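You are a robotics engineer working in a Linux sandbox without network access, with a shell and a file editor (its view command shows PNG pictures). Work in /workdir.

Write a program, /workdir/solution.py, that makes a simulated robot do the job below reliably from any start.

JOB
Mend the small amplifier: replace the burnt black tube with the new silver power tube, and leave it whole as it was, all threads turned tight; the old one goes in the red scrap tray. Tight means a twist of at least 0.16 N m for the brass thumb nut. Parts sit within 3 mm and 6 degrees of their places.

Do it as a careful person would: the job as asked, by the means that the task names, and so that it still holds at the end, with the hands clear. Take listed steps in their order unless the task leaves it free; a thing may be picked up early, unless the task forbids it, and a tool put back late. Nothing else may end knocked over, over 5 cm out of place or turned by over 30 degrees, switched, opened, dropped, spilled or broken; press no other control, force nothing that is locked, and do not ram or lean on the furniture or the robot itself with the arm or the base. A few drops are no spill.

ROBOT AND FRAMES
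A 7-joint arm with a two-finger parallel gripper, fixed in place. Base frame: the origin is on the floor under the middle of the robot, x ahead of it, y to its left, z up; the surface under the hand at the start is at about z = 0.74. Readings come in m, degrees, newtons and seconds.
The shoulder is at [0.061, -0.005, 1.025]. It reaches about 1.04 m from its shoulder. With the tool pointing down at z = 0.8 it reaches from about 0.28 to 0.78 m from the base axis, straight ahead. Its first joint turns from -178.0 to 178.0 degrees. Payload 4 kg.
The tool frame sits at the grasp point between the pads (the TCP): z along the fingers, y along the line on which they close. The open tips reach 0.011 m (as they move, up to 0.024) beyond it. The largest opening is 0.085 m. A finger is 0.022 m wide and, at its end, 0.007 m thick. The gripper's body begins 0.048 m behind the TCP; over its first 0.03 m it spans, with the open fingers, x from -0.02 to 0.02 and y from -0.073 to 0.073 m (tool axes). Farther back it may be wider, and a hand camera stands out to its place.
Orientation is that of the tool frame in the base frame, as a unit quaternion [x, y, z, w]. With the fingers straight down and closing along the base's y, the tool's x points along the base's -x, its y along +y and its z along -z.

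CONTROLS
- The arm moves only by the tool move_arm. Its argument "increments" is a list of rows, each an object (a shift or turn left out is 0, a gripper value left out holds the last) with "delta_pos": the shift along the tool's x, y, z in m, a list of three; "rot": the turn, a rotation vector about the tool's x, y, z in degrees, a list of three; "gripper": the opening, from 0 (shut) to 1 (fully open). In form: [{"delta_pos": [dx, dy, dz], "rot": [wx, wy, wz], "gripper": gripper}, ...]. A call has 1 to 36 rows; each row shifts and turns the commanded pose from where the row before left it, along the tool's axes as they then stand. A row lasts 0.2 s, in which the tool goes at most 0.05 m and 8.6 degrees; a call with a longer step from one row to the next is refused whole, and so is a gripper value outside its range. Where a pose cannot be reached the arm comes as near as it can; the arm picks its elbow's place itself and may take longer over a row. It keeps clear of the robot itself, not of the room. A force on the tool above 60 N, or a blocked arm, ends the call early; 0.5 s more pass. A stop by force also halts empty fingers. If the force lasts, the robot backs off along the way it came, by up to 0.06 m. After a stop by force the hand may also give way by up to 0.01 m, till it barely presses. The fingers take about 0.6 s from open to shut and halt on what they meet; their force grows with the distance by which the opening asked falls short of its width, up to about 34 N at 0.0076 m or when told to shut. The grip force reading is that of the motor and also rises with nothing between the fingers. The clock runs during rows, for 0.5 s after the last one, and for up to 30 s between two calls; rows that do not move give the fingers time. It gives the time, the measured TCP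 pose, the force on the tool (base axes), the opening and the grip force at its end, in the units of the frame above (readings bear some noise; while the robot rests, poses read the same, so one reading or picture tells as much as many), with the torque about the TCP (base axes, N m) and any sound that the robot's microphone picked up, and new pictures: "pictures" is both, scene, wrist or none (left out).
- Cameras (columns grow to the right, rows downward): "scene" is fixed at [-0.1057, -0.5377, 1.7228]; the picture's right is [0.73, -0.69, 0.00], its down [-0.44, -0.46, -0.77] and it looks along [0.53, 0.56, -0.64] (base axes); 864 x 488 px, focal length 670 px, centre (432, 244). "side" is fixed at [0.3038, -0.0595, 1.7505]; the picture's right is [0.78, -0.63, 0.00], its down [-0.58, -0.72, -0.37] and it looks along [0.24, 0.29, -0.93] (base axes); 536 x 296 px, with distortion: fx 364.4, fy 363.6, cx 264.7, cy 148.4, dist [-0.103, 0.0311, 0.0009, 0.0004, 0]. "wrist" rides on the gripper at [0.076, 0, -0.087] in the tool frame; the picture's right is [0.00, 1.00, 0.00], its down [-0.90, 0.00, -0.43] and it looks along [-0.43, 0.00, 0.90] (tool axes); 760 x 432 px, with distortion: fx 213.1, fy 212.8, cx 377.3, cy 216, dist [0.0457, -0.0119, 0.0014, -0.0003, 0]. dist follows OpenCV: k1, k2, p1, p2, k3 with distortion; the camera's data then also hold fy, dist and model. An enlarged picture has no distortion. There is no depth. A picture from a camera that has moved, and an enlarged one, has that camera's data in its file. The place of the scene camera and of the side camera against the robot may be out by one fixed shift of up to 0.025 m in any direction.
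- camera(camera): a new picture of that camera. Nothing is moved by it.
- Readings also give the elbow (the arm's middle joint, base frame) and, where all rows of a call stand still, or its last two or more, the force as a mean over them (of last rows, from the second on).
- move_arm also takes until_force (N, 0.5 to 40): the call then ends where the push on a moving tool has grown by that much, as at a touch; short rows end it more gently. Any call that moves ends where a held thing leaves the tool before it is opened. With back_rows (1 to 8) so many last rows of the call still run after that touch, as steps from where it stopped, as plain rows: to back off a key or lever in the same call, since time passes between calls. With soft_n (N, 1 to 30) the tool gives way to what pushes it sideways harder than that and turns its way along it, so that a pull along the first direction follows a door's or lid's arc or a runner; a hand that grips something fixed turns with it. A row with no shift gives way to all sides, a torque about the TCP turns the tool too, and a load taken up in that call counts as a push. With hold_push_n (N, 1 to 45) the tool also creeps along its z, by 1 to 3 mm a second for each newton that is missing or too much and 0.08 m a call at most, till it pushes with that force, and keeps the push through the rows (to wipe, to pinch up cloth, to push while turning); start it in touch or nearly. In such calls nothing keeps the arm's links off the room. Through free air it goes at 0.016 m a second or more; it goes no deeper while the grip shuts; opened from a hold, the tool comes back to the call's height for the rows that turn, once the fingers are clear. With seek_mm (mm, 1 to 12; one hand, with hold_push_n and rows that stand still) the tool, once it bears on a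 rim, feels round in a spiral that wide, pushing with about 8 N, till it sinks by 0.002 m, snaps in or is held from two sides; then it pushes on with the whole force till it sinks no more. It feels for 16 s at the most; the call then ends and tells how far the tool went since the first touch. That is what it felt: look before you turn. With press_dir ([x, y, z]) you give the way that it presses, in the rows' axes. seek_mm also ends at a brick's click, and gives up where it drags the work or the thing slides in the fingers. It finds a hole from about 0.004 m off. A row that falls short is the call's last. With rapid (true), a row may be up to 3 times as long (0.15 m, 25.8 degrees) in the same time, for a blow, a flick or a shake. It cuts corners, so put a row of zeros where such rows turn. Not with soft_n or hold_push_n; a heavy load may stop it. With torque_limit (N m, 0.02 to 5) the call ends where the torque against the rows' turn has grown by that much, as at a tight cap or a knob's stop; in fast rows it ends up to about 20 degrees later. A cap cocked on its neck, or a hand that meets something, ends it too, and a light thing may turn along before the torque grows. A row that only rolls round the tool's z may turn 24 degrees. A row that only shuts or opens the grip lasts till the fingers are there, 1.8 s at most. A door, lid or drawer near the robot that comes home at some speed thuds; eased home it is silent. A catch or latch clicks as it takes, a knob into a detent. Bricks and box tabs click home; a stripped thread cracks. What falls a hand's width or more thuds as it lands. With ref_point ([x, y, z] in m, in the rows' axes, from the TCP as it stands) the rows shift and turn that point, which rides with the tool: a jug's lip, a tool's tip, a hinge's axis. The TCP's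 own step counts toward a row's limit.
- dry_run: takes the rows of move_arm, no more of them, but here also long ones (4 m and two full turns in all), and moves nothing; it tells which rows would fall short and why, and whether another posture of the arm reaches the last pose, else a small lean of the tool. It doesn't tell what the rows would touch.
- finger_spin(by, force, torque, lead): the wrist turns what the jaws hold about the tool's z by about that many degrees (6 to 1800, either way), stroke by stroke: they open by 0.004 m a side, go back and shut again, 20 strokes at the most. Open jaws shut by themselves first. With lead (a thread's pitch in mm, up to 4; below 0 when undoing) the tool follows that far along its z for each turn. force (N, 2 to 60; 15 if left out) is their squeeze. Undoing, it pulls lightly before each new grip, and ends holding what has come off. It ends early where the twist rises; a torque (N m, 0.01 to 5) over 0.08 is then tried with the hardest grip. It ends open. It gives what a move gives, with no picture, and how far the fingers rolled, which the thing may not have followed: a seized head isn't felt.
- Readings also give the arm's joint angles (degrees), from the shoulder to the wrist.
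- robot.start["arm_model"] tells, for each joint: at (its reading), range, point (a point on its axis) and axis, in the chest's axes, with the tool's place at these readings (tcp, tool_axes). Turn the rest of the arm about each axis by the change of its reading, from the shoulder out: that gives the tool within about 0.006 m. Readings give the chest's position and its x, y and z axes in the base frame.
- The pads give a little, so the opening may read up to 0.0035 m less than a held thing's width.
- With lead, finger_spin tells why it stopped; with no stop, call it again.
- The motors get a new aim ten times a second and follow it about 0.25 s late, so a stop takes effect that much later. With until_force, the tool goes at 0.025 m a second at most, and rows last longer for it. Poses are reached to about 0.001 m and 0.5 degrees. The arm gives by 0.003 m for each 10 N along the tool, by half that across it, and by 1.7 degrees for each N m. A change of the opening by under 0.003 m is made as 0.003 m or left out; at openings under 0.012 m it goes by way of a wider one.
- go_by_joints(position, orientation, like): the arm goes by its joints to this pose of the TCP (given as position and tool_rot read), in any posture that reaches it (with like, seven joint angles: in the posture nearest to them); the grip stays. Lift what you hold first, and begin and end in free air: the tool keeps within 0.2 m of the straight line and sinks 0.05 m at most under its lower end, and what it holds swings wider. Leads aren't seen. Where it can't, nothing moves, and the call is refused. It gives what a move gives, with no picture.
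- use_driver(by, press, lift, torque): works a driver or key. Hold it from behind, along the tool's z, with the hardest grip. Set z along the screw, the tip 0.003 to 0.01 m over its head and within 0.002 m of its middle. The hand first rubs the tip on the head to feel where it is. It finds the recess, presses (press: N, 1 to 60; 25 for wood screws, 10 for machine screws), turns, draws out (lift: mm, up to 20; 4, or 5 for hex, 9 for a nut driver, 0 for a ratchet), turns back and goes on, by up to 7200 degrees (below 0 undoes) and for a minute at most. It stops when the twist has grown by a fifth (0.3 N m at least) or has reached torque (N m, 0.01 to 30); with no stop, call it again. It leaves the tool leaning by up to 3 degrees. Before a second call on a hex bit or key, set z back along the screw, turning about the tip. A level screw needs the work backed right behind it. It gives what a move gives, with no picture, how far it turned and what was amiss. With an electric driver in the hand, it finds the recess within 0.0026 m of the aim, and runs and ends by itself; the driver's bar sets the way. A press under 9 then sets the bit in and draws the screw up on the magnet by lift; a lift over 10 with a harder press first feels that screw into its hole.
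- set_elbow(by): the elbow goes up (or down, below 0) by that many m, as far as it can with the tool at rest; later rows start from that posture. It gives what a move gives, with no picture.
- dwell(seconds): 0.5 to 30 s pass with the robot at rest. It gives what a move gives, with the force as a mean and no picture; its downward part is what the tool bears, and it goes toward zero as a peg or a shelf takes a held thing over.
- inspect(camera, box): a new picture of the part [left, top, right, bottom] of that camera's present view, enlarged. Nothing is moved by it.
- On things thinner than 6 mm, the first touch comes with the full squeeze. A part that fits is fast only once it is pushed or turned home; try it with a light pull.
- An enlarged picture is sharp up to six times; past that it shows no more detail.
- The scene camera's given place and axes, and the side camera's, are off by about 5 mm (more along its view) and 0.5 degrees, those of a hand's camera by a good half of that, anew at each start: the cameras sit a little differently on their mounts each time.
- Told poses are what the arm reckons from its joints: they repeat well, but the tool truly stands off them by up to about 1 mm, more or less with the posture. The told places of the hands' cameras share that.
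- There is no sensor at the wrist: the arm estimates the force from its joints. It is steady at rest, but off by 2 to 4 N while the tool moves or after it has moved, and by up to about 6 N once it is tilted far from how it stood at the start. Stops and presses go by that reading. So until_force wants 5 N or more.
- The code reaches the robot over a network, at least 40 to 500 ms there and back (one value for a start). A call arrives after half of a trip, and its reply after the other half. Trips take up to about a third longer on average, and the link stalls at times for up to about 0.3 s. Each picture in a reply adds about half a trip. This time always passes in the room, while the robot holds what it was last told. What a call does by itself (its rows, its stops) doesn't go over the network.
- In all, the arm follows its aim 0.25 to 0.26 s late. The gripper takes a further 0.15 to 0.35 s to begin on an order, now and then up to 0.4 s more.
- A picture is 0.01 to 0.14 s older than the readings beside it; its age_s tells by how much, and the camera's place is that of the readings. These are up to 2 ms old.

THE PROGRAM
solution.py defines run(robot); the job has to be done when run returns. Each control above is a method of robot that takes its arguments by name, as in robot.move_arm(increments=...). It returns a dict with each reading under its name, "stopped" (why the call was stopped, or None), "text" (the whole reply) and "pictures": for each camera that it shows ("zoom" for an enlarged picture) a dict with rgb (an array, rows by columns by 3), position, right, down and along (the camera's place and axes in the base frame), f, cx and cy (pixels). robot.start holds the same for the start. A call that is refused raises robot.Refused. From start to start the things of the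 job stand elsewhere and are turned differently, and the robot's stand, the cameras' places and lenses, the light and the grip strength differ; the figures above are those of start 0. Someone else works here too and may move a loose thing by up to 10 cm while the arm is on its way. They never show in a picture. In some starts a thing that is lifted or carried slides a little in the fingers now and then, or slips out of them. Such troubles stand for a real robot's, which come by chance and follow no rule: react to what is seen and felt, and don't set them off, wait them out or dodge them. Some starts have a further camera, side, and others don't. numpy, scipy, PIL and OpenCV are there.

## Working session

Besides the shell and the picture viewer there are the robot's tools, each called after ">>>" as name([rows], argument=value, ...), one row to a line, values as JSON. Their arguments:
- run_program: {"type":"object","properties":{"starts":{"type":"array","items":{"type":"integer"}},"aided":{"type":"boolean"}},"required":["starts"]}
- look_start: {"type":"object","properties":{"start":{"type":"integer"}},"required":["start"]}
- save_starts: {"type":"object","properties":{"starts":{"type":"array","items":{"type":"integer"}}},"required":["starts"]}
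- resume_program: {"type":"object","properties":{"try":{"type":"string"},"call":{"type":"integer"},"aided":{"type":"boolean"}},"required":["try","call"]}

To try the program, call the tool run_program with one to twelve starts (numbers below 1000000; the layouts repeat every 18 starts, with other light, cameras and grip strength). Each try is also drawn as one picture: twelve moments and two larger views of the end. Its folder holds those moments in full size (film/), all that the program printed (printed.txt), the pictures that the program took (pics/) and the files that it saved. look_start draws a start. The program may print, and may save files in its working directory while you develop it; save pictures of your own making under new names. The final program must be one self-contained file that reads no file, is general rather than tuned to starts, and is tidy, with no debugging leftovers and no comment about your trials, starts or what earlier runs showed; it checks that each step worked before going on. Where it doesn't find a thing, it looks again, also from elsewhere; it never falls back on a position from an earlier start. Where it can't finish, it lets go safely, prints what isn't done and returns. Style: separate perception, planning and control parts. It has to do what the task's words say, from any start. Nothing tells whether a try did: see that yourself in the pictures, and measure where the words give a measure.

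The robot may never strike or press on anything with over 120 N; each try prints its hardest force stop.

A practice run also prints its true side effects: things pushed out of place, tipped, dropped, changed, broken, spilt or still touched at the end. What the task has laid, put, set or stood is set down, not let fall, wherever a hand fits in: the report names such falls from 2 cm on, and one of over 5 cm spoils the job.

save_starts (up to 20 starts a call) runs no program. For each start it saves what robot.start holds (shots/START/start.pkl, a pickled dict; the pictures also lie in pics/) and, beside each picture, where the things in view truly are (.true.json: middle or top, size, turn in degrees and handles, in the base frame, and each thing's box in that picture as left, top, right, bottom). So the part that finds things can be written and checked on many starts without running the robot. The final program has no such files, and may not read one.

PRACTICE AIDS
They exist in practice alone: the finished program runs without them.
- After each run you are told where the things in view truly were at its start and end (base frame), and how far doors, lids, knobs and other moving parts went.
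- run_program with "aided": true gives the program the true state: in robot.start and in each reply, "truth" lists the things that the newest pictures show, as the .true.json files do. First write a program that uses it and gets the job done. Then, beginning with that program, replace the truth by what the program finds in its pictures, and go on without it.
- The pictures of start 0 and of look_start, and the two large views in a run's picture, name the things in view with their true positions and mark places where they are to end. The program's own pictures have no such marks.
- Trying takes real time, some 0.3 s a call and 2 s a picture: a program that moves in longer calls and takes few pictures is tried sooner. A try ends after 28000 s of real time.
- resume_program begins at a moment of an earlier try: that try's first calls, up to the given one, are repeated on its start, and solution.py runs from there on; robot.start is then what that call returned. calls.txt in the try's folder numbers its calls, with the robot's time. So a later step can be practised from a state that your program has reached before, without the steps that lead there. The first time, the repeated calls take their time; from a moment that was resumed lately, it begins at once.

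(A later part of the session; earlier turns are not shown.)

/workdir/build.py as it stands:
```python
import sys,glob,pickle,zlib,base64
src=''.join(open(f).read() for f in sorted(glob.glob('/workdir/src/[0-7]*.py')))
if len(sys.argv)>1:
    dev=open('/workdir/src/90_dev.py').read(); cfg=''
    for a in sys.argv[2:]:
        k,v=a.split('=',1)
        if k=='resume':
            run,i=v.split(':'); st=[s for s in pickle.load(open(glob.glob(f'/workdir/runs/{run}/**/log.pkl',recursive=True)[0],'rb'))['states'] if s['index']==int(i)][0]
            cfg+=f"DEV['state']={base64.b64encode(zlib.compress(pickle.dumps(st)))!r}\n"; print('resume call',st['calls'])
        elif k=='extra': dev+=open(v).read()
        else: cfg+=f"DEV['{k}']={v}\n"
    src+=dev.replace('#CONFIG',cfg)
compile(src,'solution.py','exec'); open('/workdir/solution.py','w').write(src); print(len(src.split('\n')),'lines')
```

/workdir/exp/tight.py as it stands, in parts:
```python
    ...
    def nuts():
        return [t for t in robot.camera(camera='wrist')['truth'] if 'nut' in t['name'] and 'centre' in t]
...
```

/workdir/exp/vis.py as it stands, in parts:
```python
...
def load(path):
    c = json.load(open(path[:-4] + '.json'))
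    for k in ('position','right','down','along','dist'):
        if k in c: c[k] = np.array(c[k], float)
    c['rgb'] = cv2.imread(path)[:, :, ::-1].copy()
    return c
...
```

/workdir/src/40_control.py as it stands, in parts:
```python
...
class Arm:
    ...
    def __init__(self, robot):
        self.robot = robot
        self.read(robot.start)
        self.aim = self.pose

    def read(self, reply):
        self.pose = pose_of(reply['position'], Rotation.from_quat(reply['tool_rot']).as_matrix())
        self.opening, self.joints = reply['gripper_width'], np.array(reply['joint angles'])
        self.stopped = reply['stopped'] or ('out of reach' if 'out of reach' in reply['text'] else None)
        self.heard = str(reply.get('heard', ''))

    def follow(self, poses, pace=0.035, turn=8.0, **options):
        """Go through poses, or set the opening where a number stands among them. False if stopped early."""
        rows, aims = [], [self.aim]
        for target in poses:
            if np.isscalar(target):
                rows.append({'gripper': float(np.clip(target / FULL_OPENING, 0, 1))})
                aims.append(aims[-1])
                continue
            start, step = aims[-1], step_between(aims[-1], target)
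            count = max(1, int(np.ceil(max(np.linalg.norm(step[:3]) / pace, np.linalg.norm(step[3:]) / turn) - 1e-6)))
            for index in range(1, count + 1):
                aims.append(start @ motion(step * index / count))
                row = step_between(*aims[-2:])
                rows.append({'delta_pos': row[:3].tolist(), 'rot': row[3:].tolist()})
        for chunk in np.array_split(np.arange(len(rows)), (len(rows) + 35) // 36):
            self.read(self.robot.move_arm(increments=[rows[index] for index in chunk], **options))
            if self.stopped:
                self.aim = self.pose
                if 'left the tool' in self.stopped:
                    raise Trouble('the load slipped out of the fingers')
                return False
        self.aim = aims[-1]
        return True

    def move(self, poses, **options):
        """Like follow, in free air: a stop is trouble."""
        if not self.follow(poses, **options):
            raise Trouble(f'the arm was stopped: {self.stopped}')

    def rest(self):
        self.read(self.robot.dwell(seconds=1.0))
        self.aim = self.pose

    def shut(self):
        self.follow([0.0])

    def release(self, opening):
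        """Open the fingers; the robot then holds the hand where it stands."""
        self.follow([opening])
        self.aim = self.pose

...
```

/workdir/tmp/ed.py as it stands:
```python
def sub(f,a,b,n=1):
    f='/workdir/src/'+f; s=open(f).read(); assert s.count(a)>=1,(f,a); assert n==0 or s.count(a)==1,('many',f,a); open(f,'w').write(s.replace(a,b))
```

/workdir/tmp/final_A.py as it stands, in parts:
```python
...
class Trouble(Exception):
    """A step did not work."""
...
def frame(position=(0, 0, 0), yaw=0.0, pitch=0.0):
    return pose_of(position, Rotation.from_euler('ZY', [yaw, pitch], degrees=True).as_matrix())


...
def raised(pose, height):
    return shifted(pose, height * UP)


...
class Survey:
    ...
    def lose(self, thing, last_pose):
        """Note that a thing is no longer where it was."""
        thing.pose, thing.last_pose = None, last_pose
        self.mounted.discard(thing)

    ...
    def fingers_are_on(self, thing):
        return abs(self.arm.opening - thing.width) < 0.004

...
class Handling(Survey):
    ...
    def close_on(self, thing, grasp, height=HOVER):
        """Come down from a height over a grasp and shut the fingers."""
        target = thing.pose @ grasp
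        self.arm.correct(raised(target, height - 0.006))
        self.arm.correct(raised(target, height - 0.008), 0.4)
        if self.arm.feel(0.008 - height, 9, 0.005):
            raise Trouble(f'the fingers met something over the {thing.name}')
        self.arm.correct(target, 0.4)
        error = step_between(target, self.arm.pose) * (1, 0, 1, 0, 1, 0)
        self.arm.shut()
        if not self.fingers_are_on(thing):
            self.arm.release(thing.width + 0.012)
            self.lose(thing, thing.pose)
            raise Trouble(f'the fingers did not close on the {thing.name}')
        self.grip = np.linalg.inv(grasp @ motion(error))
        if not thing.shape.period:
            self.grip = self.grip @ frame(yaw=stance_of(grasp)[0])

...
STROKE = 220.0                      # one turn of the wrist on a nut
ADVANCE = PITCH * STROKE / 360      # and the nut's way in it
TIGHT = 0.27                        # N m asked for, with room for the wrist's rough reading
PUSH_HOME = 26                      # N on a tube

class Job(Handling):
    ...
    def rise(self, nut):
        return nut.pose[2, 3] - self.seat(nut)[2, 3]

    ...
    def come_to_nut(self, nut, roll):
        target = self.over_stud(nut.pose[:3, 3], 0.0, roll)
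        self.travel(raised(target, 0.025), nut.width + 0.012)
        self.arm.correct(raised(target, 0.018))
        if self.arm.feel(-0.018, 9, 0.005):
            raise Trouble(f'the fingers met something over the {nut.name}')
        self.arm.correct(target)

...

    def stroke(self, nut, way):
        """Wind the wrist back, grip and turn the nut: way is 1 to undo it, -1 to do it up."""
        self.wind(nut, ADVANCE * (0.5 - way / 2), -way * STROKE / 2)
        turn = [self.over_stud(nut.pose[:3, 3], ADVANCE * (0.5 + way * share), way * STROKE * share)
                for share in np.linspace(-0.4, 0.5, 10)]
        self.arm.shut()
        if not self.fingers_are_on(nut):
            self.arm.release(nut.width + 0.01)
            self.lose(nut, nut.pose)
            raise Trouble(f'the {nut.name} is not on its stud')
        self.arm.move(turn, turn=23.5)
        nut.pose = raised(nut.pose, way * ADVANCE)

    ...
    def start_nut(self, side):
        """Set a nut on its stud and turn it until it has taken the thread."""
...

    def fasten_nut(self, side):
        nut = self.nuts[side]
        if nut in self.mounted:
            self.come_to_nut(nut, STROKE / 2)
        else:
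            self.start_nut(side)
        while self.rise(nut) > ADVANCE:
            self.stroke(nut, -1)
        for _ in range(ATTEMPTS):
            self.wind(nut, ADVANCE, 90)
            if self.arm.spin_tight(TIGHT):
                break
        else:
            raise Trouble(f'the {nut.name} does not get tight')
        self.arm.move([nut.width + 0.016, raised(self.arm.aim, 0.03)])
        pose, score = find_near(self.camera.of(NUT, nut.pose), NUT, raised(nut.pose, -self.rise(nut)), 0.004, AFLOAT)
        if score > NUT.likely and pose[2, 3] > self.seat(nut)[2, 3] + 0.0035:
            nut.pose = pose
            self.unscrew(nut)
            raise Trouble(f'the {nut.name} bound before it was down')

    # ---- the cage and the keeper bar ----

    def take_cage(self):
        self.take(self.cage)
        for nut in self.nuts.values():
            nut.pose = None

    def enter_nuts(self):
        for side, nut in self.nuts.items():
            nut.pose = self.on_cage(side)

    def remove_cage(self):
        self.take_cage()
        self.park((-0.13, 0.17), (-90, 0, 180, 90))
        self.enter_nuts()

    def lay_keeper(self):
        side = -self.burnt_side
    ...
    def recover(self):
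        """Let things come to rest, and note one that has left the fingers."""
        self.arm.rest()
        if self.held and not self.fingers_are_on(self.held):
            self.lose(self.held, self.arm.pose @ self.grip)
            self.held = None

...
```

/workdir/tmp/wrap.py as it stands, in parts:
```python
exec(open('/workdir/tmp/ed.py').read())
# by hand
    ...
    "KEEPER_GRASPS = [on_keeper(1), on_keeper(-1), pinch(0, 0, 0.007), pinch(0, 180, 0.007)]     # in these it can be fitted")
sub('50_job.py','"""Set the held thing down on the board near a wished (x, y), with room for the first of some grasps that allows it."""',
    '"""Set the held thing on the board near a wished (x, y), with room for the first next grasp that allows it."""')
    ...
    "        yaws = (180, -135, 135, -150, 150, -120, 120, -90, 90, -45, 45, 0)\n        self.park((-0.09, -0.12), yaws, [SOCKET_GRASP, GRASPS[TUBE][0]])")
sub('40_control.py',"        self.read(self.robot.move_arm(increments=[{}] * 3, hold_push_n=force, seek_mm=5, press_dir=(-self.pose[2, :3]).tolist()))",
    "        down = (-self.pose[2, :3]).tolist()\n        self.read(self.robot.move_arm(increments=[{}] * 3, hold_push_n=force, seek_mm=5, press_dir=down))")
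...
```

>>> run_program(starts=[0,1,2,3,6,7,10,12], aided=true)

```text
start 0: the program ran to its end; ended at 181 s after 144 calls; force stops 0; side effects: none; picture: runs/032_start0/film.png
truly, at the start (base frame, m): tube cage middle [0.583, 0.225, 0.843], turned -90.0 degrees; silver power tube middle [0.455, -0.023, 0.763], turned 160.0 degrees; brass thumb nut middle [0.583, 0.283, 0.895], turned -90.0 degrees; brass thumb nut middle [0.583, 0.167, 0.895], turned -90.0 degrees; scrap top [0.443, 0.16, 0.751], turned 135.0 degrees; red scrap tray middle [0.443, 0.16, 0.762], turned 135.0 degrees; amplifier chassis middle [0.605, 0.225, 0.823], turned -90.0 degrees; blue job board middle [0.573, 0.215, 0.75], turned -90.0 degrees
truly, at the end (base frame, m): tube cage middle [0.583, 0.225, 0.843], turned -90.0 degrees; silver power tube middle [0.457, -0.018, 0.763], turned 75.0 degrees; brass thumb nut middle [0.583, 0.283, 0.895], turned -118.0 degrees; brass thumb nut middle [0.583, 0.167, 0.895], turned -120.0 degrees; scrap top [0.443, 0.16, 0.751], turned 134.0 degrees; amplifier chassis middle [0.605, 0.225, 0.823], turned -90.0 degrees; blue job board middle [0.573, 0.215, 0.75], turned -90.0 degrees; red scrap tray middle [0.443, 0.16, 0.762], turned 134.0 degrees; amplifier leaflet middle [0.853, 0.215, 0.873], turned -90.0 degrees; fretboard oil bottle middle [0.558, 0.525, 0.78], turned -90.0 degrees; string cleaner bottle middle [0.628, 0.525, 0.782], turned -90.0 degrees; guitar polish bottle middle [0.703, 0.525, 0.79], turned -90.0 degrees; fret wax bottle middle [0.483, 0.525, 0.766], turned -90.0 degrees; wooden care kit middle [0.548, -0.2, 0.755], turned -90.0 degrees

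start 1: the program ran to its end; ended at 181 s after 144 calls; force stops 0; side effects: none; picture: runs/032_start1/film.png
truly, at the start (base frame, m): tube cage middle [0.571, 0.395, 0.843], turned -45.0 degrees; silver power tube middle [0.692, 0.183, 0.763], turned -141.0 degrees; brass thumb nut middle [0.53, 0.436, 0.895], turned -45.0 degrees; brass thumb nut middle [0.612, 0.354, 0.895], turned -45.0 degrees; scrap top [0.762, 0.288, 0.751], turned -45.0 degrees; fret wax bottle middle [0.288, 0.536, 0.766], turned -45.0 degrees
truly, at the end (base frame, m): tube cage middle [0.571, 0.395, 0.843], turned -45.0 degrees; silver power tube middle [0.688, 0.187, 0.763], turned 134.0 degrees; brass thumb nut middle [0.53, 0.436, 0.895], turned -73.0 degrees; brass thumb nut middle [0.612, 0.354, 0.895], turned -75.0 degrees; scrap top [0.762, 0.288, 0.751], turned -45.0 degrees; amplifier chassis middle [0.587, 0.411, 0.823], turned -45.0 degrees; blue job board middle [0.571, 0.38, 0.75], turned -45.0 degrees; red scrap tray middle [0.762, 0.288, 0.762], turned -45.0 degrees; amplifier leaflet middle [0.769, 0.578, 0.873], turned -45.0 degrees; fretboard oil bottle middle [0.342, 0.589, 0.78], turned -45.0 degrees; string cleaner bottle middle [0.391, 0.639, 0.782], turned -45.0 degrees; guitar polish bottle middle [0.444, 0.692, 0.79], turned -45.0 degrees; fret wax bottle middle [0.288, 0.536, 0.766], turned -45.0 degrees; wooden care kit middle [0.847, 0.069, 0.755], turned -45.0 degrees

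start 2: the program ran to its end; ended at 191 s after 144 calls; force stops 0; side effects: none; picture: runs/032_start2/film.png
truly, at the start (base frame, m): tube cage middle [0.633, 0.025, 0.843], turned -90.0 degrees; silver power tube middle [0.506, -0.151, 0.762], turned 155.0 degrees; brass thumb nut middle [0.633, 0.083, 0.895], turned -90.0 degrees; brass thumb nut middle [0.633, -0.033, 0.895], turned -90.0 degrees; scrap top [0.62, -0.2, 0.752], turned 109.0 degrees; fret wax bottle middle [0.533, 0.325, 0.766], turned -90.0 degrees; fretboard oil bottle middle [0.608, 0.325, 0.78], turned -90.0 degrees; amplifier chassis middle [0.656, 0.025, 0.823], turned -90.0 degrees; string cleaner bottle middle [0.678, 0.325, 0.782], turned -90.0 degrees; blue job board middle [0.623, 0.015, 0.75], turned -90.0 degrees
truly, at the end (base frame, m): tube cage middle [0.633, 0.025, 0.843], turned -90.0 degrees; silver power tube middle [0.506, -0.151, 0.762], turned 155.0 degrees; brass thumb nut middle [0.633, 0.083, 0.895], turned -116.0 degrees; brass thumb nut middle [0.633, -0.033, 0.895], turned -121.0 degrees; scrap top [0.62, -0.2, 0.752], turned 109.0 degrees; amplifier chassis middle [0.655, 0.025, 0.823], turned -90.0 degrees; blue job board middle [0.623, 0.015, 0.75], turned -90.0 degrees; red scrap tray middle [0.62, -0.2, 0.763], turned 109.0 degrees; amplifier leaflet middle [0.903, 0.015, 0.873], turned -90.0 degrees; fretboard oil bottle middle [0.608, 0.325, 0.78], turned -90.0 degrees; string cleaner bottle middle [0.678, 0.325, 0.782], turned -90.0 degrees; guitar polish bottle middle [0.753, 0.325, 0.79], turned -90.0 degrees; fret wax bottle middle [0.533, 0.325, 0.766], turned -90.0 degrees; wooden care kit middle [0.598, -0.4,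 0.755], turned -90.0 degrees

start 3: the program ran to its end; ended at 191 s after 144 calls; force stops 0; side effects: none; picture: runs/032_start3/film.png
truly, at the start (base frame, m): tube cage middle [0.465, 0.359, 0.843], turned -45.0 degrees; silver power tube middle [0.435, 0.152, 0.761], turned -36.0 degrees; brass thumb nut middle [0.424, 0.4, 0.895], turned -45.0 degrees; brass thumb nut middle [0.506, 0.318, 0.895], turned -45.0 degrees; scrap top [0.656, 0.253, 0.751], turned -45.0 degrees
truly, at the end (base frame, m): tube cage middle [0.465, 0.359, 0.843], turned -45.0 degrees; silver power tube middle [0.434, 0.152, 0.761], turned -36.0 degrees; brass thumb nut middle [0.424, 0.4, 0.895], turned -71.0 degrees; brass thumb nut middle [0.506, 0.318, 0.895], turned -91.0 degrees; scrap top [0.656, 0.253, 0.751], turned -45.0 degrees; amplifier chassis middle [0.481, 0.375, 0.823], turned -45.0 degrees; blue job board middle [0.465, 0.345, 0.75], turned -45.0 degrees; red scrap tray middle [0.656, 0.253, 0.762], turned -45.0 degrees; amplifier leaflet middle [0.663, 0.543, 0.873], turned -45.0 degrees; fretboard oil bottle middle [0.235, 0.554, 0.78], turned -45.0 degrees; string cleaner bottle middle [0.285, 0.603, 0.782], turned -45.0 degrees; guitar polish bottle middle [0.338, 0.656, 0.79], turned -45.0 degrees; fret wax bottle middle [0.182, 0.501, 0.766], turned -45.0 degrees; wooden care kit middle [0.741, 0.034, 0.755], turned -45.0 degrees

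start 6: the program ran to its end; ended at 171 s after 144 calls; force stops 0; side effects: none; picture: runs/032_start6/film.png
truly, at the start (base frame, m): tube cage middle [0.533, -0.125, 0.843], turned -90.0 degrees; silver power tube middle [0.365, -0.324, 0.763], turned 78.0 degrees; brass thumb nut middle [0.533, -0.067, 0.895], turned -90.0 degrees; brass thumb nut middle [0.533, -0.183, 0.895], turned -90.0 degrees; scrap top [0.593, -0.335, 0.751], turned -90.0 degrees; fret wax bottle middle [0.433, 0.175, 0.766], turned -90.0 degrees; fretboard oil bottle middle [0.508, 0.175, 0.78], turned -90.0 degrees; amplifier chassis middle [0.555, -0.125, 0.823], turned -90.0 degrees; string cleaner bottle middle [0.578, 0.175, 0.782], turned -90.0 degrees
truly, at the end (base frame, m): tube cage middle [0.533, -0.125, 0.843], turned -90.0 degrees; silver power tube middle [0.361, -0.323, 0.762], turned 162.0 degrees; brass thumb nut middle [0.533, -0.067, 0.895], turned -121.0 degrees; brass thumb nut middle [0.533, -0.183, 0.895], turned -123.0 degrees; scrap top [0.593, -0.335, 0.751], turned -90.0 degrees; amplifier chassis middle [0.555, -0.125, 0.823], turned -90.0 degrees; blue job board middle [0.523, -0.135, 0.75], turned -90.0 degrees; red scrap tray middle [0.593, -0.335, 0.762], turned -90.0 degrees; amplifier leaflet middle [0.803, -0.135, 0.873], turned -90.0 degrees; fretboard oil bottle middle [0.508, 0.175, 0.78], turned -90.0 degrees; string cleaner bottle middle [0.578, 0.175, 0.782], turned -90.0 degrees; guitar polish bottle middle [0.653, 0.175, 0.79], turned -90.0 degrees; fret wax bottle middle [0.433, 0.175, 0.766], turned -90.0 degrees; wooden care kit middle [0.498, -0.55, 0.755], turned -90.0 degrees

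start 7: the program ran to its end; ended at 167 s after 144 calls; force stops 0; side effects: none; picture: runs/032_start7/film.png
truly, at the start (base frame, m): tube cage middle [0.583, -0.125, 0.843], turned -90.0 degrees; silver power tube middle [0.468, -0.174, 0.763], turned 153.0 degrees; brass thumb nut middle [0.583, -0.067, 0.895], turned -90.0 degrees; brass thumb nut middle [0.583, -0.183, 0.895], turned -90.0 degrees; scrap top [0.587, -0.298, 0.751], turned 0.0 degrees; fret wax bottle middle [0.483, 0.175, 0.766], turned -90.0 degrees; amplifier chassis middle [0.605, -0.125, 0.823], turned -90.0 degrees; fretboard oil bottle middle [0.558, 0.175, 0.78], turned -90.0 degrees; blue job board middle [0.573, -0.135, 0.75], turned -90.0 degrees
truly, at the end (base frame, m): tube cage middle [0.583, -0.125, 0.843], turned -90.0 degrees; silver power tube middle [0.465, -0.178, 0.763], turned -122.0 degrees; brass thumb nut middle [0.583, -0.067, 0.895], turned -119.0 degrees; brass thumb nut middle [0.583, -0.183, 0.895], turned -119.0 degrees; scrap top [0.587, -0.298, 0.751], turned 0.0 degrees; amplifier chassis middle [0.605, -0.125, 0.823], turned -90.0 degrees; blue job board middle [0.573, -0.135, 0.75], turned -90.0 degrees; red scrap tray middle [0.587, -0.298, 0.762], turned 0.0 degrees; amplifier leaflet middle [0.853, -0.135, 0.873], turned -90.0 degrees; fretboard oil bottle middle [0.558, 0.175, 0.78], turned -90.0 degrees; string cleaner bottle middle [0.628, 0.175, 0.782], turned -90.0 degrees; guitar polish bottle middle [0.703, 0.175, 0.79], turned -90.0 degrees; fret wax bottle middle [0.483, 0.175, 0.766], turned -90.0 degrees; wooden care kit middle [0.548, -0.55, 0.755], turned -90.0 degrees

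start 10: the program ran to its end; ended at 220 s after 144 calls; force stops 0; side effects: none; picture: runs/032_start10/film.png
truly, at the start (base frame, m): tube cage middle [0.633, -0.025, 0.843], turned -90.0 degrees; silver power tube middle [0.525, -0.28, 0.763], turned -49.0 degrees; brass thumb nut middle [0.633, 0.033, 0.895], turned -90.0 degrees; brass thumb nut middle [0.633, -0.083, 0.895], turned -90.0 degrees; scrap top [0.483, -0.091, 0.751], turned 96.0 degrees
truly, at the end (base frame, m): tube cage middle [0.633, -0.025, 0.843], turned -90.0 degrees; silver power tube middle [0.492, -0.315, 0.759], turned 154.0 degrees; brass thumb nut middle [0.633, 0.033, 0.895], turned -116.0 degrees; brass thumb nut middle [0.633, -0.083, 0.895], turned -136.0 degrees; scrap top [0.483, -0.091, 0.751], turned 96.0 degrees; amplifier chassis middle [0.655, -0.025, 0.823], turned -90.0 degrees; blue job board middle [0.623, -0.035, 0.75], turned -90.0 degrees; red scrap tray middle [0.483, -0.091, 0.762], turned 96.0 degrees; amplifier leaflet middle [0.903, -0.035, 0.873], turned -90.0 degrees; fretboard oil bottle middle [0.608, 0.275, 0.78], turned -90.0 degrees; string cleaner bottle middle [0.678, 0.275, 0.782], turned -90.0 degrees; guitar polish bottle middle [0.753, 0.275, 0.79], turned -90.0 degrees; fret wax bottle middle [0.533, 0.275, 0.766], turned -90.0 degrees; wooden care kit middle [0.598, -0.45, 0.755], turned -90.0 degrees

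start 12: the program ran to its end; ended at 176 s after 144 calls; force stops 0; side effects: none; picture: runs/032_start12/film.png
truly, at the start (base frame, m): tube cage middle [0.533, -0.025, 0.843], turned -90.0 degrees; silver power tube middle [0.388, -0.213, 0.762], turned 124.0 degrees; brass thumb nut middle [0.533, 0.033, 0.895], turned -90.0 degrees; brass thumb nut middle [0.533, -0.083, 0.895], turned -90.0 degrees; scrap top [0.502, -0.243, 0.752], turned -136.0 degrees; fret wax bottle middle [0.433, 0.275, 0.766], turned -90.0 degrees; amplifier chassis middle [0.555, -0.025, 0.823], turned -90.0 degrees; fretboard oil bottle middle [0.508, 0.275, 0.78], turned -90.0 degrees
truly, at the end (base frame, m): tube cage middle [0.533, -0.025, 0.843], turned -90.0 degrees; silver power tube middle [0.388, -0.213, 0.762], turned 124.0 degrees; brass thumb nut middle [0.533, 0.033, 0.895], turned -115.0 degrees; brass thumb nut middle [0.533, -0.083, 0.895], turned -120.0 degrees; scrap top [0.502, -0.243, 0.752], turned -136.0 degrees; amplifier chassis middle [0.556, -0.025, 0.823], turned -90.0 degrees; blue job board middle [0.523, -0.035, 0.75], turned -90.0 degrees; red scrap tray middle [0.502, -0.243, 0.763], turned -136.0 degrees; amplifier leaflet middle [0.803, -0.035, 0.873], turned -90.0 degrees; fretboard oil bottle middle [0.508, 0.275, 0.78], turned -90.0 degrees; string cleaner bottle middle [0.578, 0.275, 0.782], turned -90.0 degrees; guitar polish bottle middle [0.653, 0.275, 0.79], turned -90.0 degrees; fret wax bottle middle [0.433, 0.275, 0.766], turned -90.0 degrees; wooden care kit middle [0.498, -0.45, 0.755], turned -90.0 degrees
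```

```bash
cd /workdir; python3 build.py; cmp solution.py tmp/final_A.py && echo restored; cat > tmp/tq.py <<'EOF'
import pickle,glob,numpy as np
np.set_printoptions(precision=2,suppress=True,linewidth=200)
R=[]
for f in sorted(glob.glob('/workdir/runs/032_*/**/out.pkl',recursive=True)):
    o=pickle.load(open(f,'rb')); c=np.array(o['curve'])
    if len(c):
        b=c[c[:,0]<-15,1:].mean(); c[:,1:]-=b; R.append(c)
    print(f.split('/')[3],'bias %.2f'%b,'angles',c[-9:,0].astype(int))
    for r in o['extra']: print('     spin',r[0],'+12,+24,+36:',r[1:-1:2],'torque',np.array(r[2:-1:2]),'moved %.1f'%(r[-1]*1000))
R=np.vstack(R)
for lo,hi in ((-50,-30),(-30,-15),(-15,-5),(-5,3),(3,9),(9,14),(14,18),(18,22),(22,26),(26,40)):
    m=(R[:,0]>=lo)&(R[:,0]<hi)
    if m.any(): print(lo,hi,m.sum(),'after move %.3f after pause %.3f sd %.2f'%(R[m,1].mean(),R[m,2].mean(),R[m,1].std()))
EOF
python3 tmp/tq.py
```

```text
1844 lines
restored
032_start0 bias 0.09 angles [ 0  6 12 14 15 16 21 25 28]
     spin 28.0 +12,+24,+36: [28.0, 28.0, 29.0] torque [0.41 0.05 0.23] moved 0.0
     spin 29.0 +12,+24,+36: [29.0, 29.0, 29.0] torque [0.06 0.05 0.28] moved 0.0
     spin 29.0 +12,+24,+36: [29.0, 29.0, 29.0] torque [ 0.19 -0.12  0.34] moved 0.0
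032_start1 bias -0.07 angles [ 0  6 12 14 14 17 21 25 28]
     spin 29.0 +12,+24,+36: [30.0, 30.0, 30.0] torque [0.2  0.01 0.29] moved 0.0
     spin 29.0 +12,+24,+36: [29.0, 30.0, 30.0] torque [0.23 0.08 0.37] moved 0.0
     spin 28.0 +12,+24,+36: [29.0, 29.0, 30.0] torque [0.35 0.11 0.33] moved 0.0
032_start10 bias 0.13 angles [ 0  6 12 18 20 21 21 21 26]
     spin 26.0 +12,+24,+36: [29.0, 29.0, 29.0] torque [0.45 0.4  0.44] moved 0.0
     spin 31.0 +12,+24,+36: [32.0, 44.0, 46.0] torque [0.23 0.23 0.14] moved 0.0
     spin 45.0 +12,+24,+36: [45.0, 45.0, 46.0] torque [0.24 0.32 0.41] moved 0.0
032_start12 bias 0.21 angles [ 1  7 12 18 21 22 22 22 25]
     spin 29.0 +12,+24,+36: [29.0, 30.0, 30.0] torque [0.36 0.19 0.4 ] moved 0.0
     spin 28.0 +12,+24,+36: [30.0, 30.0, 30.0] torque [0.43 0.18 0.4 ] moved 0.0
     spin 29.0 +12,+24,+36: [30.0, 30.0, 30.0] torque [0.29 0.17 0.44] moved 0.0
032_start2 bias 0.10 angles [ 1  6 13 19 24 25 25 26 26]
     spin 27.0 +12,+24,+36: [29.0, 29.0, 30.0] torque [0.24 0.16 0.39] moved 0.0
     spin 31.0 +12,+24,+36: [32.0, 32.0, 32.0] torque [0.18 0.18 0.24] moved 0.0
     spin 30.0 +12,+24,+36: [30.0, 30.0, 31.0] torque [0.22 0.18 0.34] moved 0.0
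032_start3 bias -0.07 angles [ 0  6 12 17 20 20 20 22 26]
     spin 26.0 +12,+24,+36: [30.0, 31.0, 31.0] torque [0.3  0.18 0.35] moved 0.0
     spin 33.0 +12,+24,+36: [33.0, 45.0, 46.0] torque [0.27 0.12 0.2 ] moved 0.0
     spin 45.0 +12,+24,+36: [45.0, 46.0, 46.0] torque [0.22 0.25 0.29] moved 0.0
032_start6 bias 0.07 angles [-1  5  8 13 17 22 26 30 31]
     spin 20.0 +12,+24,+36: [28.0, 32.0, 32.0] torque [0.32 0.12 0.15] moved 0.0
     spin 29.0 +12,+24,+36: [32.0, 32.0, 32.0] torque [0.34 0.16 0.36] moved 0.0
     spin 32.0 +12,+24,+36: [32.0, 32.0, 33.0] torque [0.2  0.07 0.41] moved 0.0
032_start7 bias 0.07 angles [-2  2  7 12 16 20 25 28 29]
     spin 23.0 +12,+24,+36: [23.0, 25.0, 29.0] torque [0.09 0.35 0.15] moved 0.0
     spin 29.0 +12,+24,+36: [30.0, 30.0, 30.0] torque [0.26 0.13 0.27] moved 0.0
     spin 28.0 +12,+24,+36: [29.0, 29.0, 29.0] torque [0.21 0.16 0.34] moved 0.0
-50 -30 18 after move 0.002 after pause -0.010 sd 0.05
-30 -15 22 after move 0.009 after pause -0.003 sd 0.04
-15 -5 14 after move 0.021 after pause 0.004 sd 0.07
-5 3 11 after move 0.053 after pause 0.028 sd 0.05
3 9 9 after move 0.055 after pause 0.016 sd 0.07
9 14 8 after move 0.130 after pause 0.027 sd 0.09
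14 18 9 after move 0.163 after pause 0.071 sd 0.08
18 22 14 after move 0.146 after pause 0.050 sd 0.09
22 26 12 after move 0.163 after pause 0.043 sd 0.16
26 40 11 after move 0.247 after pause 0.100 sd 0.10
```

```bash
cd /workdir; python3 - <<'EOF'
exec(open('/workdir/tmp/ed.py').read())
sub('50_job.py',"""PUSH_HOME = 26 ""","""LAST_TURN = 36.0                    # of the hand on a tight nut; its pads slip before the thread suffers
PUSH_HOME = 26 """)
sub('50_job.py',"""    def fasten_nut(self, side):
        nut = self.nuts[side]
        if nut in self.mounted:
            self.come_to_nut(nut, STROKE / 2)
        else:
            self.start_nut(side)
        while self.rise(nut) > ADVANCE:
""","""    def screw_down(self, nut):
        \"\"\"Turn the nut below the hand until it is tight, and see that it has come down onto the cage.\"\"\"
        while self.rise(nut) > ADVANCE:
""")
sub('50_job.py',"""            raise Trouble(f'the {nut.name} bound before it was down')
""","""            raise Trouble(f'the {nut.name} bound before it was down')

    def firm_up(self, nut):
        \"\"\"Give a tight nut a short turn with the hardest grip, which does not rely on the wrist's reading.\"\"\"
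        self.come_to_nut(nut, LAST_TURN / 2)
        self.grip_nut(nut)
        self.arm.move([self.arm.aim @ frame(yaw=LAST_TURN)], turn=4.0)
        self.arm.release(nut.width + 0.012)
        self.arm.move([raised(self.arm.aim, 0.03)])

    def fasten_nut(self, side):
        nut = self.nuts[side]
        if nut in self.mounted:
            self.come_to_nut(nut, STROKE / 2)
        else:
            self.start_nut(side)
        self.screw_down(nut)
        self.firm_up(nut)
""")
sub('50_job.py',"""        self.arm.shut()
        if not self.fingers_are_on(nut):
            self.arm.release(nut.width + 0.01)
            self.lose(nut, nut.pose)
            raise Trouble(f'the {nut.name} is not on its stud')
        self.arm.move(turn, turn=23.5)
""","""        self.grip_nut(nut)
        self.arm.move(turn, turn=23.5)
""")
sub('50_job.py',"""    def stroke(self, nut, way):
""","""    def grip_nut(self, nut):
        self.arm.shut()
        if not self.fingers_are_on(nut):
            self.arm.release(nut.width + 0.01)
            self.lose(nut, nut.pose)
            raise Trouble(f'the {nut.name} is not on its stud')

    def stroke(self, nut, way):
""")
sub('50_job.py',"""        \"\"\"Let things come to rest, and note one that has left the fingers.\"\"\"
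        self.arm.rest()
""","""        \"\"\"Let things come to rest, let go of one that is not being carried, and note one that has left the fingers.\"\"\"
        self.arm.rest()
        if self.arm.is_shut and not self.held:
            self.arm.release(self.arm.opening + 0.01)
""")
sub('40_control.py',"""        self.robot = robot
        self.read(robot.start)
""","""        self.robot, self.is_shut = robot, False
        self.read(robot.start)
""")
sub('40_control.py',"""        self.follow([0.0])
""","""        self.follow([0.0])
        self.is_shut = True
""")
sub('40_control.py',"""                aims.append(aims[-1])
                continue
""","""                aims.append(aims[-1])
                self.is_shut = False
                continue
""")
EOF
python3 build.py; awk 'length>120{print NR": "$0}' solution.py; diff tmp/final_A.py solution.py; cp solution.py tmp/final_B.py
```

```text
1865 lines
1016c1016
<         self.robot = robot
---
>         self.robot, self.is_shut = robot, False
1032a1033
>                 self.is_shut = False
1060a1062
>         self.is_shut = True
1529a1532
> LAST_TURN = 36.0                    # of the hand on a tight nut; its pads slip before the thread suffers
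1562,1566c1565
<     def stroke(self, nut, way):
<         """Wind the wrist back, grip and turn the nut: way is 1 to undo it, -1 to do it up."""
<         self.wind(nut, ADVANCE * (0.5 - way / 2), -way * STROKE / 2)
<         turn = [self.over_stud(nut.pose[:3, 3], ADVANCE * (0.5 + way * share), way * STROKE * share)
<                 for share in np.linspace(-0.4, 0.5, 10)]
---
>     def grip_nut(self, nut):
1571a1571,1577
> 
>     def stroke(self, nut, way):
>         """Wind the wrist back, grip and turn the nut: way is 1 to undo it, -1 to do it up."""
>         self.wind(nut, ADVANCE * (0.5 - way / 2), -way * STROKE / 2)
>         turn = [self.over_stud(nut.pose[:3, 3], ADVANCE * (0.5 + way * share), way * STROKE * share)
>                 for share in np.linspace(-0.4, 0.5, 10)]
>         self.grip_nut(nut)
1625,1630c1631,1632
<     def fasten_nut(self, side):
<         nut = self.nuts[side]
<         if nut in self.mounted:
<             self.come_to_nut(nut, STROKE / 2)
<         else:
<             self.start_nut(side)
---
>     def screw_down(self, nut):
>         """Turn the nut below the hand until it is tight, and see that it has come down onto the cage."""
1645a1648,1664
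>     def firm_up(self, nut):
>         """Give a tight nut a short turn with the hardest grip, which does not rely on the wrist's reading."""
>         self.come_to_nut(nut, LAST_TURN / 2)
>         self.grip_nut(nut)
>         self.arm.move([self.arm.aim @ frame(yaw=LAST_TURN)], turn=4.0)
>         self.arm.release(nut.width + 0.012)
>         self.arm.move([raised(self.arm.aim, 0.03)])
> 
>     def fasten_nut(self, side):
>         nut = self.nuts[side]
>         if nut in self.mounted:
>             self.come_to_nut(nut, STROKE / 2)
>         else:
>             self.start_nut(side)
>         self.screw_down(nut)
>         self.firm_up(nut)
> 
1808c1827
<         """Let things come to rest, and note one that has left the fingers."""
---
>         """Let things come to rest, let go of one that is not being carried, and note one that has left the fingers."""
1809a1829,1830
>         if self.arm.is_shut and not self.held:
>             self.arm.release(self.arm.opening + 0.01)
```

>>> run_program(starts=[77,78,79,80,81,82,83,84,85], aided=false)

```text
start 77: the program ran to its end; ended at 1028 s after 500 calls; force stops 0; side effects: none; picture: runs/033_start77/film.png
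truly, at the start (base frame, m): tube cage middle [0.43, 0.324, 0.843], turned -45.0 degrees; silver power tube middle [0.393, 0.205, 0.763], turned 48.0 degrees; brass thumb nut middle [0.389, 0.365, 0.895], turned -45.0 degrees; brass thumb nut middle [0.471, 0.283, 0.895], turned -45.0 degrees; scrap top [0.588, 0.189, 0.751], turned -169.0 degrees
truly, at the end (base frame, m): tube cage middle [0.429, 0.325, 0.843], turned -45.0 degrees; silver power tube middle [0.448, 0.305, 0.84], turned -86.0 degrees; brass thumb nut middle [0.388, 0.365, 0.895], turned -35.0 degrees; brass thumb nut middle [0.47, 0.283, 0.895], turned -40.0 degrees; burnt black tube middle [0.585, 0.193, 0.766], turned 108.0 degrees; scrap top [0.587, 0.189, 0.751], turned -169.0 degrees; amplifier chassis middle [0.445, 0.34, 0.823], turned -45.0 degrees; blue job board middle [0.43, 0.31, 0.75], turned -45.0 degrees; red scrap tray middle [0.587, 0.189, 0.762], turned -169.0 degrees; fretboard oil bottle middle [0.2, 0.518, 0.78], turned -45.0 degrees; fret wax bottle middle [0.147, 0.465, 0.766], turned -45.0 degrees; amplifier leaflet middle [0.628, 0.507, 0.873], turned -45.0 degrees; string cleaner bottle middle [0.25, 0.568, 0.782], turned -45.0 degrees
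fit the silver tube: the fingers met something over the silver tube
fit the silver tube: the fingers met something over the silver tube
The amplifier is mended.

start 78: the program ran to its end; ended at 1073 s after 458 calls; force stops 0; side effects: none; picture: runs/033_start78/film.png
truly, at the start (base frame, m): tube cage middle [0.533, -0.125, 0.843], turned -90.0 degrees; silver power tube middle [0.365, -0.324, 0.763], turned 78.0 degrees; brass thumb nut middle [0.533, -0.067, 0.895], turned -90.0 degrees; brass thumb nut middle [0.533, -0.183, 0.895], turned -90.0 degrees; scrap top [0.593, -0.335, 0.751], turned -90.0 degrees; amplifier chassis middle [0.555, -0.125, 0.823], turned -90.0 degrees; blue job board middle [0.523, -0.135, 0.75], turned -90.0 degrees
truly, at the end (base frame, m): tube cage middle [0.534, -0.123, 0.843], turned -90.0 degrees; silver power tube middle [0.533, -0.15, 0.84], turned -69.0 degrees; brass thumb nut middle [0.533, -0.066, 0.895], turned -102.0 degrees; brass thumb nut middle [0.533, -0.182, 0.895], turned -80.0 degrees; burnt black tube middle [0.59, -0.333, 0.766], turned 174.0 degrees; scrap top [0.593, -0.335, 0.751], turned -90.0 degrees; amplifier chassis middle [0.556, -0.124, 0.823], turned -90.0 degrees; blue job board middle [0.523, -0.135, 0.75], turned -90.0 degrees; red scrap tray middle [0.593, -0.335, 0.762], turned -90.0 degrees; fretboard oil bottle middle [0.508, 0.175, 0.78], turned -90.0 degrees; fret wax bottle middle [0.433, 0.175, 0.766], turned -90.0 degrees; amplifier leaflet middle [0.803, -0.135, 0.873], turned -90.0 degrees; string cleaner bottle middle [0.578, 0.175, 0.782], turned -90.0 degrees
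The amplifier is mended.

start 79: the program ran to its end; ended at 1042 s after 586 calls; force stops 0; side effects: none; picture: runs/033_start79/film.png
truly, at the start (base frame, m): tube cage middle [0.583, -0.125, 0.843], turned -90.0 degrees; silver power tube middle [0.468, -0.174, 0.763], turned 153.0 degrees; brass thumb nut middle [0.583, -0.067, 0.895], turned -90.0 degrees; brass thumb nut middle [0.583, -0.183, 0.895], turned -90.0 degrees; scrap top [0.587, -0.298, 0.751], turned 0.0 degrees; black foam pad middle [0.624, 0.421, 0.851]; fretboard oil bottle middle [0.558, 0.175, 0.78], turned -90.0 degrees; fret wax bottle middle [0.483, 0.175, 0.766], turned -90.0 degrees; string cleaner bottle middle [0.628, 0.175, 0.782], turned -90.0 degrees; guitar polish bottle middle [0.703, 0.175, 0.79], turned -90.0 degrees
truly, at the end (base frame, m): tube cage middle [0.584, -0.125, 0.843], turned -90.0 degrees; silver power tube middle [0.583, -0.15, 0.84], turned -105.0 degrees; brass thumb nut middle [0.583, -0.066, 0.895], turned -77.0 degrees; brass thumb nut middle [0.583, -0.182, 0.895], turned -77.0 degrees; burnt black tube middle [0.585, -0.296, 0.766], turned 98.0 degrees; scrap top [0.587, -0.298, 0.751], turned 0.0 degrees; amplifier chassis middle [0.605, -0.124, 0.823], turned -90.0 degrees; blue job board middle [0.573, -0.135, 0.75], turned -90.0 degrees; red scrap tray middle [0.587, -0.298, 0.762], turned 0.0 degrees; fretboard oil bottle middle [0.558, 0.175, 0.78], turned -90.0 degrees; fret wax bottle middle [0.483, 0.175, 0.766], turned -90.0 degrees; amplifier leaflet middle [0.853, -0.135, 0.873], turned -90.0 degrees; string cleaner bottle middle [0.628, 0.175, 0.782], turned -90.0 degrees
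fit the silver tube: the silver tube cannot be taken so that it goes in
The amplifier is mended.

start 80: the program ran to its end; ended at 1034 s after 622 calls; force stops 0; side effects: none; picture: runs/033_start80/film.png
truly, at the start (base frame, m): tube cage middle [0.583, -0.125, 0.843], turned -90.0 degrees; silver power tube middle [0.458, -0.285, 0.763], turned 28.0 degrees; brass thumb nut middle [0.583, -0.067, 0.895], turned -90.0 degrees; brass thumb nut middle [0.583, -0.183, 0.895], turned -90.0 degrees; scrap top [0.643, -0.335, 0.751], turned -90.0 degrees
truly, at the end (base frame, m): tube keeper bar middle [0.555, -0.02, 0.801], turned -100.0 degrees; tube cage middle [0.453, 0.044, 0.793], turned -90.0 degrees; silver power tube middle [0.583, -0.099, 0.84], turned -90.0 degrees; silver power tube middle [0.46, -0.215, 0.763], turned -126.0 degrees; brass thumb nut middle [0.454, 0.073, 0.845], turned -66.0 degrees; brass thumb nut middle [0.453, 0.016, 0.845], turned -44.0 degrees; burnt black tube middle [0.645, -0.333, 0.766], turned 6.0 degrees; scrap top [0.643, -0.335, 0.751], turned -90.0 degrees; amplifier chassis middle [0.605, -0.125, 0.823], turned -90.0 degrees; blue job board middle [0.573, -0.135, 0.75], turned -90.0 degrees; red scrap tray middle [0.643, -0.335, 0.762], turned -90.0 degrees; fretboard oil bottle middle [0.558, 0.175, 0.78], turned -90.0 degrees; fret wax bottle middle [0.483, 0.175, 0.766], turned -90.0 degrees; amplifier leaflet middle [0.853, -0.135, 0.873], turned -90.0 degrees; string cleaner bottle middle [0.628, 0.175, 0.782], turned -90.0 degrees
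fit the silver tube: the silver tube cannot be taken so that it goes in
fit the silver tube: the silver tube cannot be taken so that it goes in
fit the silver tube: the silver tube cannot be taken so that it goes in
fit the silver tube: the silver tube cannot be taken so that it goes in
fit the silver tube: the silver tube cannot be taken so that it goes in
fit the silver tube: the silver tube cannot be taken so that it goes in
Not done: fit the silver tube; put back the keeper bar; put back the cage; tighten the right nut; tighten the left nut; withdraw

start 81: the program ran to its end; ended at 905 s after 458 calls; force stops 0; side effects: none; picture: runs/033_start81/film.png
truly, at the start (base frame, m): tube cage middle [0.633, 0.075, 0.843], turned -90.0 degrees; silver power tube middle [0.496, 0.055, 0.763], turned -10.0 degrees; brass thumb nut middle [0.633, 0.133, 0.895], turned -90.0 degrees; brass thumb nut middle [0.633, 0.017, 0.895], turned -90.0 degrees; scrap top [0.693, -0.135, 0.751], turned -90.0 degrees
truly, at the end (base frame, m): tube cage middle [0.633, 0.076, 0.843], turned -90.0 degrees; silver power tube middle [0.633, 0.049, 0.84], turned -58.0 degrees; brass thumb nut middle [0.633, 0.133, 0.895], turned -75.0 degrees; brass thumb nut middle [0.633, 0.017, 0.895], turned -81.0 degrees; burnt black tube middle [0.694, -0.133, 0.767], turned 35.0 degrees; scrap top [0.693, -0.135, 0.751], turned -90.0 degrees; amplifier chassis middle [0.655, 0.075, 0.823], turned -90.0 degrees; blue job board middle [0.623, 0.065, 0.75], turned -90.0 degrees; red scrap tray middle [0.693, -0.135, 0.762], turned -90.0 degrees; fretboard oil bottle middle [0.608, 0.375, 0.78], turned -90.0 degrees; fret wax bottle middle [0.533, 0.375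, 0.766], turned -90.0 degrees; amplifier leaflet middle [0.903, 0.065, 0.873], turned -90.0 degrees; string cleaner bottle middle [0.678, 0.375, 0.782], turned -90.0 degrees
The amplifier is mended.

start 82: the program ran to its end; ended at 875 s after 462 calls; force stops 0; side effects: none; picture: runs/033_start82/film.png
truly, at the start (base frame, m): tube cage middle [0.633, -0.025, 0.843], turned -90.0 degrees; silver power tube middle [0.525, -0.28, 0.763], turned -49.0 degrees; brass thumb nut middle [0.633, 0.033, 0.895], turned -90.0 degrees; brass thumb nut middle [0.633, -0.083, 0.895], turned -90.0 degrees; scrap top [0.483, -0.091, 0.751], turned 96.0 degrees
truly, at the end (base frame, m): tube cage middle [0.633, -0.025, 0.843], turned -90.0 degrees; silver power tube middle [0.633, -0.051, 0.84], turned -71.0 degrees; brass thumb nut middle [0.633, 0.033, 0.895], turned -80.0 degrees; brass thumb nut middle [0.633, -0.083, 0.895], turned -83.0 degrees; burnt black tube middle [0.487, -0.088, 0.766], turned 13.0 degrees; scrap top [0.483, -0.091, 0.751], turned 96.0 degrees; amplifier chassis middle [0.655, -0.025, 0.823], turned -90.0 degrees; red scrap tray middle [0.483, -0.091, 0.762], turned 96.0 degrees; blue job board middle [0.623, -0.035, 0.75], turned -90.0 degrees; fretboard oil bottle middle [0.608, 0.275, 0.78], turned -90.0 degrees; fret wax bottle middle [0.533, 0.275, 0.766], turned -90.0 degrees; amplifier leaflet middle [0.903, -0.035, 0.873], turned -90.0 degrees; string cleaner bottle middle [0.678, 0.275, 0.782], turned -90.0 degrees
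The amplifier is mended.

start 83: the program ran to its end; ended at 1034 s after 469 calls; force stops 0; side effects: none; picture: runs/033_start83/film.png
truly, at the start (base frame, m): tube cage middle [0.359, -0.465, 0.843], turned -135.0 degrees; silver power tube middle [0.108, -0.56, 0.763], turned -99.0 degrees; brass thumb nut middle [0.4, -0.424, 0.895], turned -135.0 degrees; brass thumb nut middle [0.318, -0.506, 0.895], turned -135.0 degrees; scrap top [0.241, -0.612, 0.751], turned -46.0 degrees; amplifier chassis middle [0.375, -0.481, 0.823], turned -135.0 degrees; blue job board middle [0.345, -0.465, 0.75], turned -135.0 degrees; red scrap tray middle [0.241, -0.612, 0.762], turned -46.0 degrees
truly, at the end (base frame, m): tube cage middle [0.361, -0.464, 0.843], turned -135.0 degrees; silver power tube middle [0.341, -0.483, 0.84], turned -89.0 degrees; brass thumb nut middle [0.401, -0.424, 0.895], turned -127.0 degrees; brass thumb nut middle [0.318, -0.506, 0.895], turned -122.0 degrees; burnt black tube middle [0.24, -0.612, 0.767], turned 60.0 degrees; scrap top [0.241, -0.611, 0.751], turned -46.0 degrees; amplifier chassis middle [0.375, -0.481, 0.823], turned -135.0 degrees; blue job board middle [0.345, -0.465, 0.75], turned -135.0 degrees; red scrap tray middle [0.241, -0.611, 0.762], turned -46.0 degrees; fretboard oil bottle middle [0.554, -0.235, 0.78], turned -135.0 degrees; fret wax bottle middle [0.501, -0.182, 0.766], turned -135.0 degrees; amplifier leaflet middle [0.527, -0.68, 0.873], turned -135.0 degrees; string cleaner bottle middle [0.603, -0.285, 0.782], turned -135.0 degrees
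The amplifier is mended.

start 84: the program ran to its end; ended at 967 s after 455 calls; force stops 0; side effects: none; picture: runs/033_start84/film.png
truly, at the start (base frame, m): tube cage middle [0.533, -0.025, 0.843], turned -90.0 degrees; silver power tube middle [0.388, -0.213, 0.762], turned 124.0 degrees; brass thumb nut middle [0.533, 0.033, 0.895], turned -90.0 degrees; brass thumb nut middle [0.533, -0.083, 0.895], turned -90.0 degrees; scrap top [0.502, -0.243, 0.752], turned -136.0 degrees; fret wax bottle middle [0.433, 0.275, 0.766], turned -90.0 degrees; fretboard oil bottle middle [0.508, 0.275, 0.78], turned -90.0 degrees; string cleaner bottle middle [0.578, 0.275, 0.782], turned -90.0 degrees; guitar polish bottle middle [0.653, 0.275, 0.79], turned -90.0 degrees; amplifier chassis middle [0.555, -0.025, 0.823], turned -90.0 degrees; black foam pad middle [0.574, 0.521, 0.851]; blue job board middle [0.523, -0.035, 0.75], turned -90.0 degrees
truly, at the end (base frame, m): tube cage middle [0.534, -0.024, 0.843], turned -90.0 degrees; silver power tube middle [0.533, -0.05, 0.84], turned -105.0 degrees; brass thumb nut middle [0.533, 0.034, 0.895], turned -80.0 degrees; brass thumb nut middle [0.533, -0.082, 0.895], turned -85.0 degrees; burnt black tube middle [0.519, -0.255, 0.767], turned -47.0 degrees; scrap top [0.503, -0.243, 0.752], turned -136.0 degrees; amplifier chassis middle [0.556, -0.024, 0.823], turned -90.0 degrees; blue job board middle [0.524, -0.034, 0.75], turned -90.0 degrees; red scrap tray middle [0.503, -0.243, 0.763], turned -136.0 degrees; fretboard oil bottle middle [0.508, 0.275, 0.78], turned -90.0 degrees; fret wax bottle middle [0.433, 0.275, 0.766], turned -90.0 degrees; amplifier leaflet middle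 [0.803, -0.035, 0.873], turned -90.0 degrees; string cleaner bottle middle [0.578, 0.275, 0.782], turned -90.0 degrees
The amplifier is mended.

start 85: the program ran to its end; ended at 892 s after 455 calls; force stops 0; side effects: none; picture: runs/033_start85/film.png
truly, at the start (base frame, m): tube cage middle [0.465, -0.501, 0.843], turned -135.0 degrees; silver power tube middle [0.3, -0.529, 0.763], turned -60.0 degrees; brass thumb nut middle [0.506, -0.46, 0.895], turned -135.0 degrees; brass thumb nut middle [0.424, -0.542, 0.895], turned -135.0 degrees; scrap top [0.262, -0.666, 0.751], turned 133.0 degrees
truly, at the end (base frame, m): tube cage middle [0.466, -0.501, 0.843], turned -135.0 degrees; silver power tube middle [0.447, -0.519, 0.84], turned -161.0 degrees; brass thumb nut middle [0.506, -0.459, 0.895], turned -132.0 degrees; brass thumb nut middle [0.424, -0.541, 0.895], turned -133.0 degrees; burnt black tube middle [0.262, -0.665, 0.766], turned 49.0 degrees; scrap top [0.262, -0.666, 0.751], turned 133.0 degrees; amplifier chassis middle [0.481, -0.516, 0.823], turned -135.0 degrees; blue job board middle [0.451, -0.501, 0.75], turned -135.0 degrees; red scrap tray middle [0.262, -0.666, 0.762], turned 133.0 degrees; fretboard oil bottle middle [0.66, -0.271, 0.78], turned -135.0 degrees; fret wax bottle middle [0.607, -0.218, 0.766], turned -135.0 degrees; amplifier leaflet middle [0.649, -0.698, 0.873], turned -135.0 degrees; string cleaner bottle middle [0.709, -0.32, 0.782], turned -135.0 degrees
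The amplifier is mended.
```

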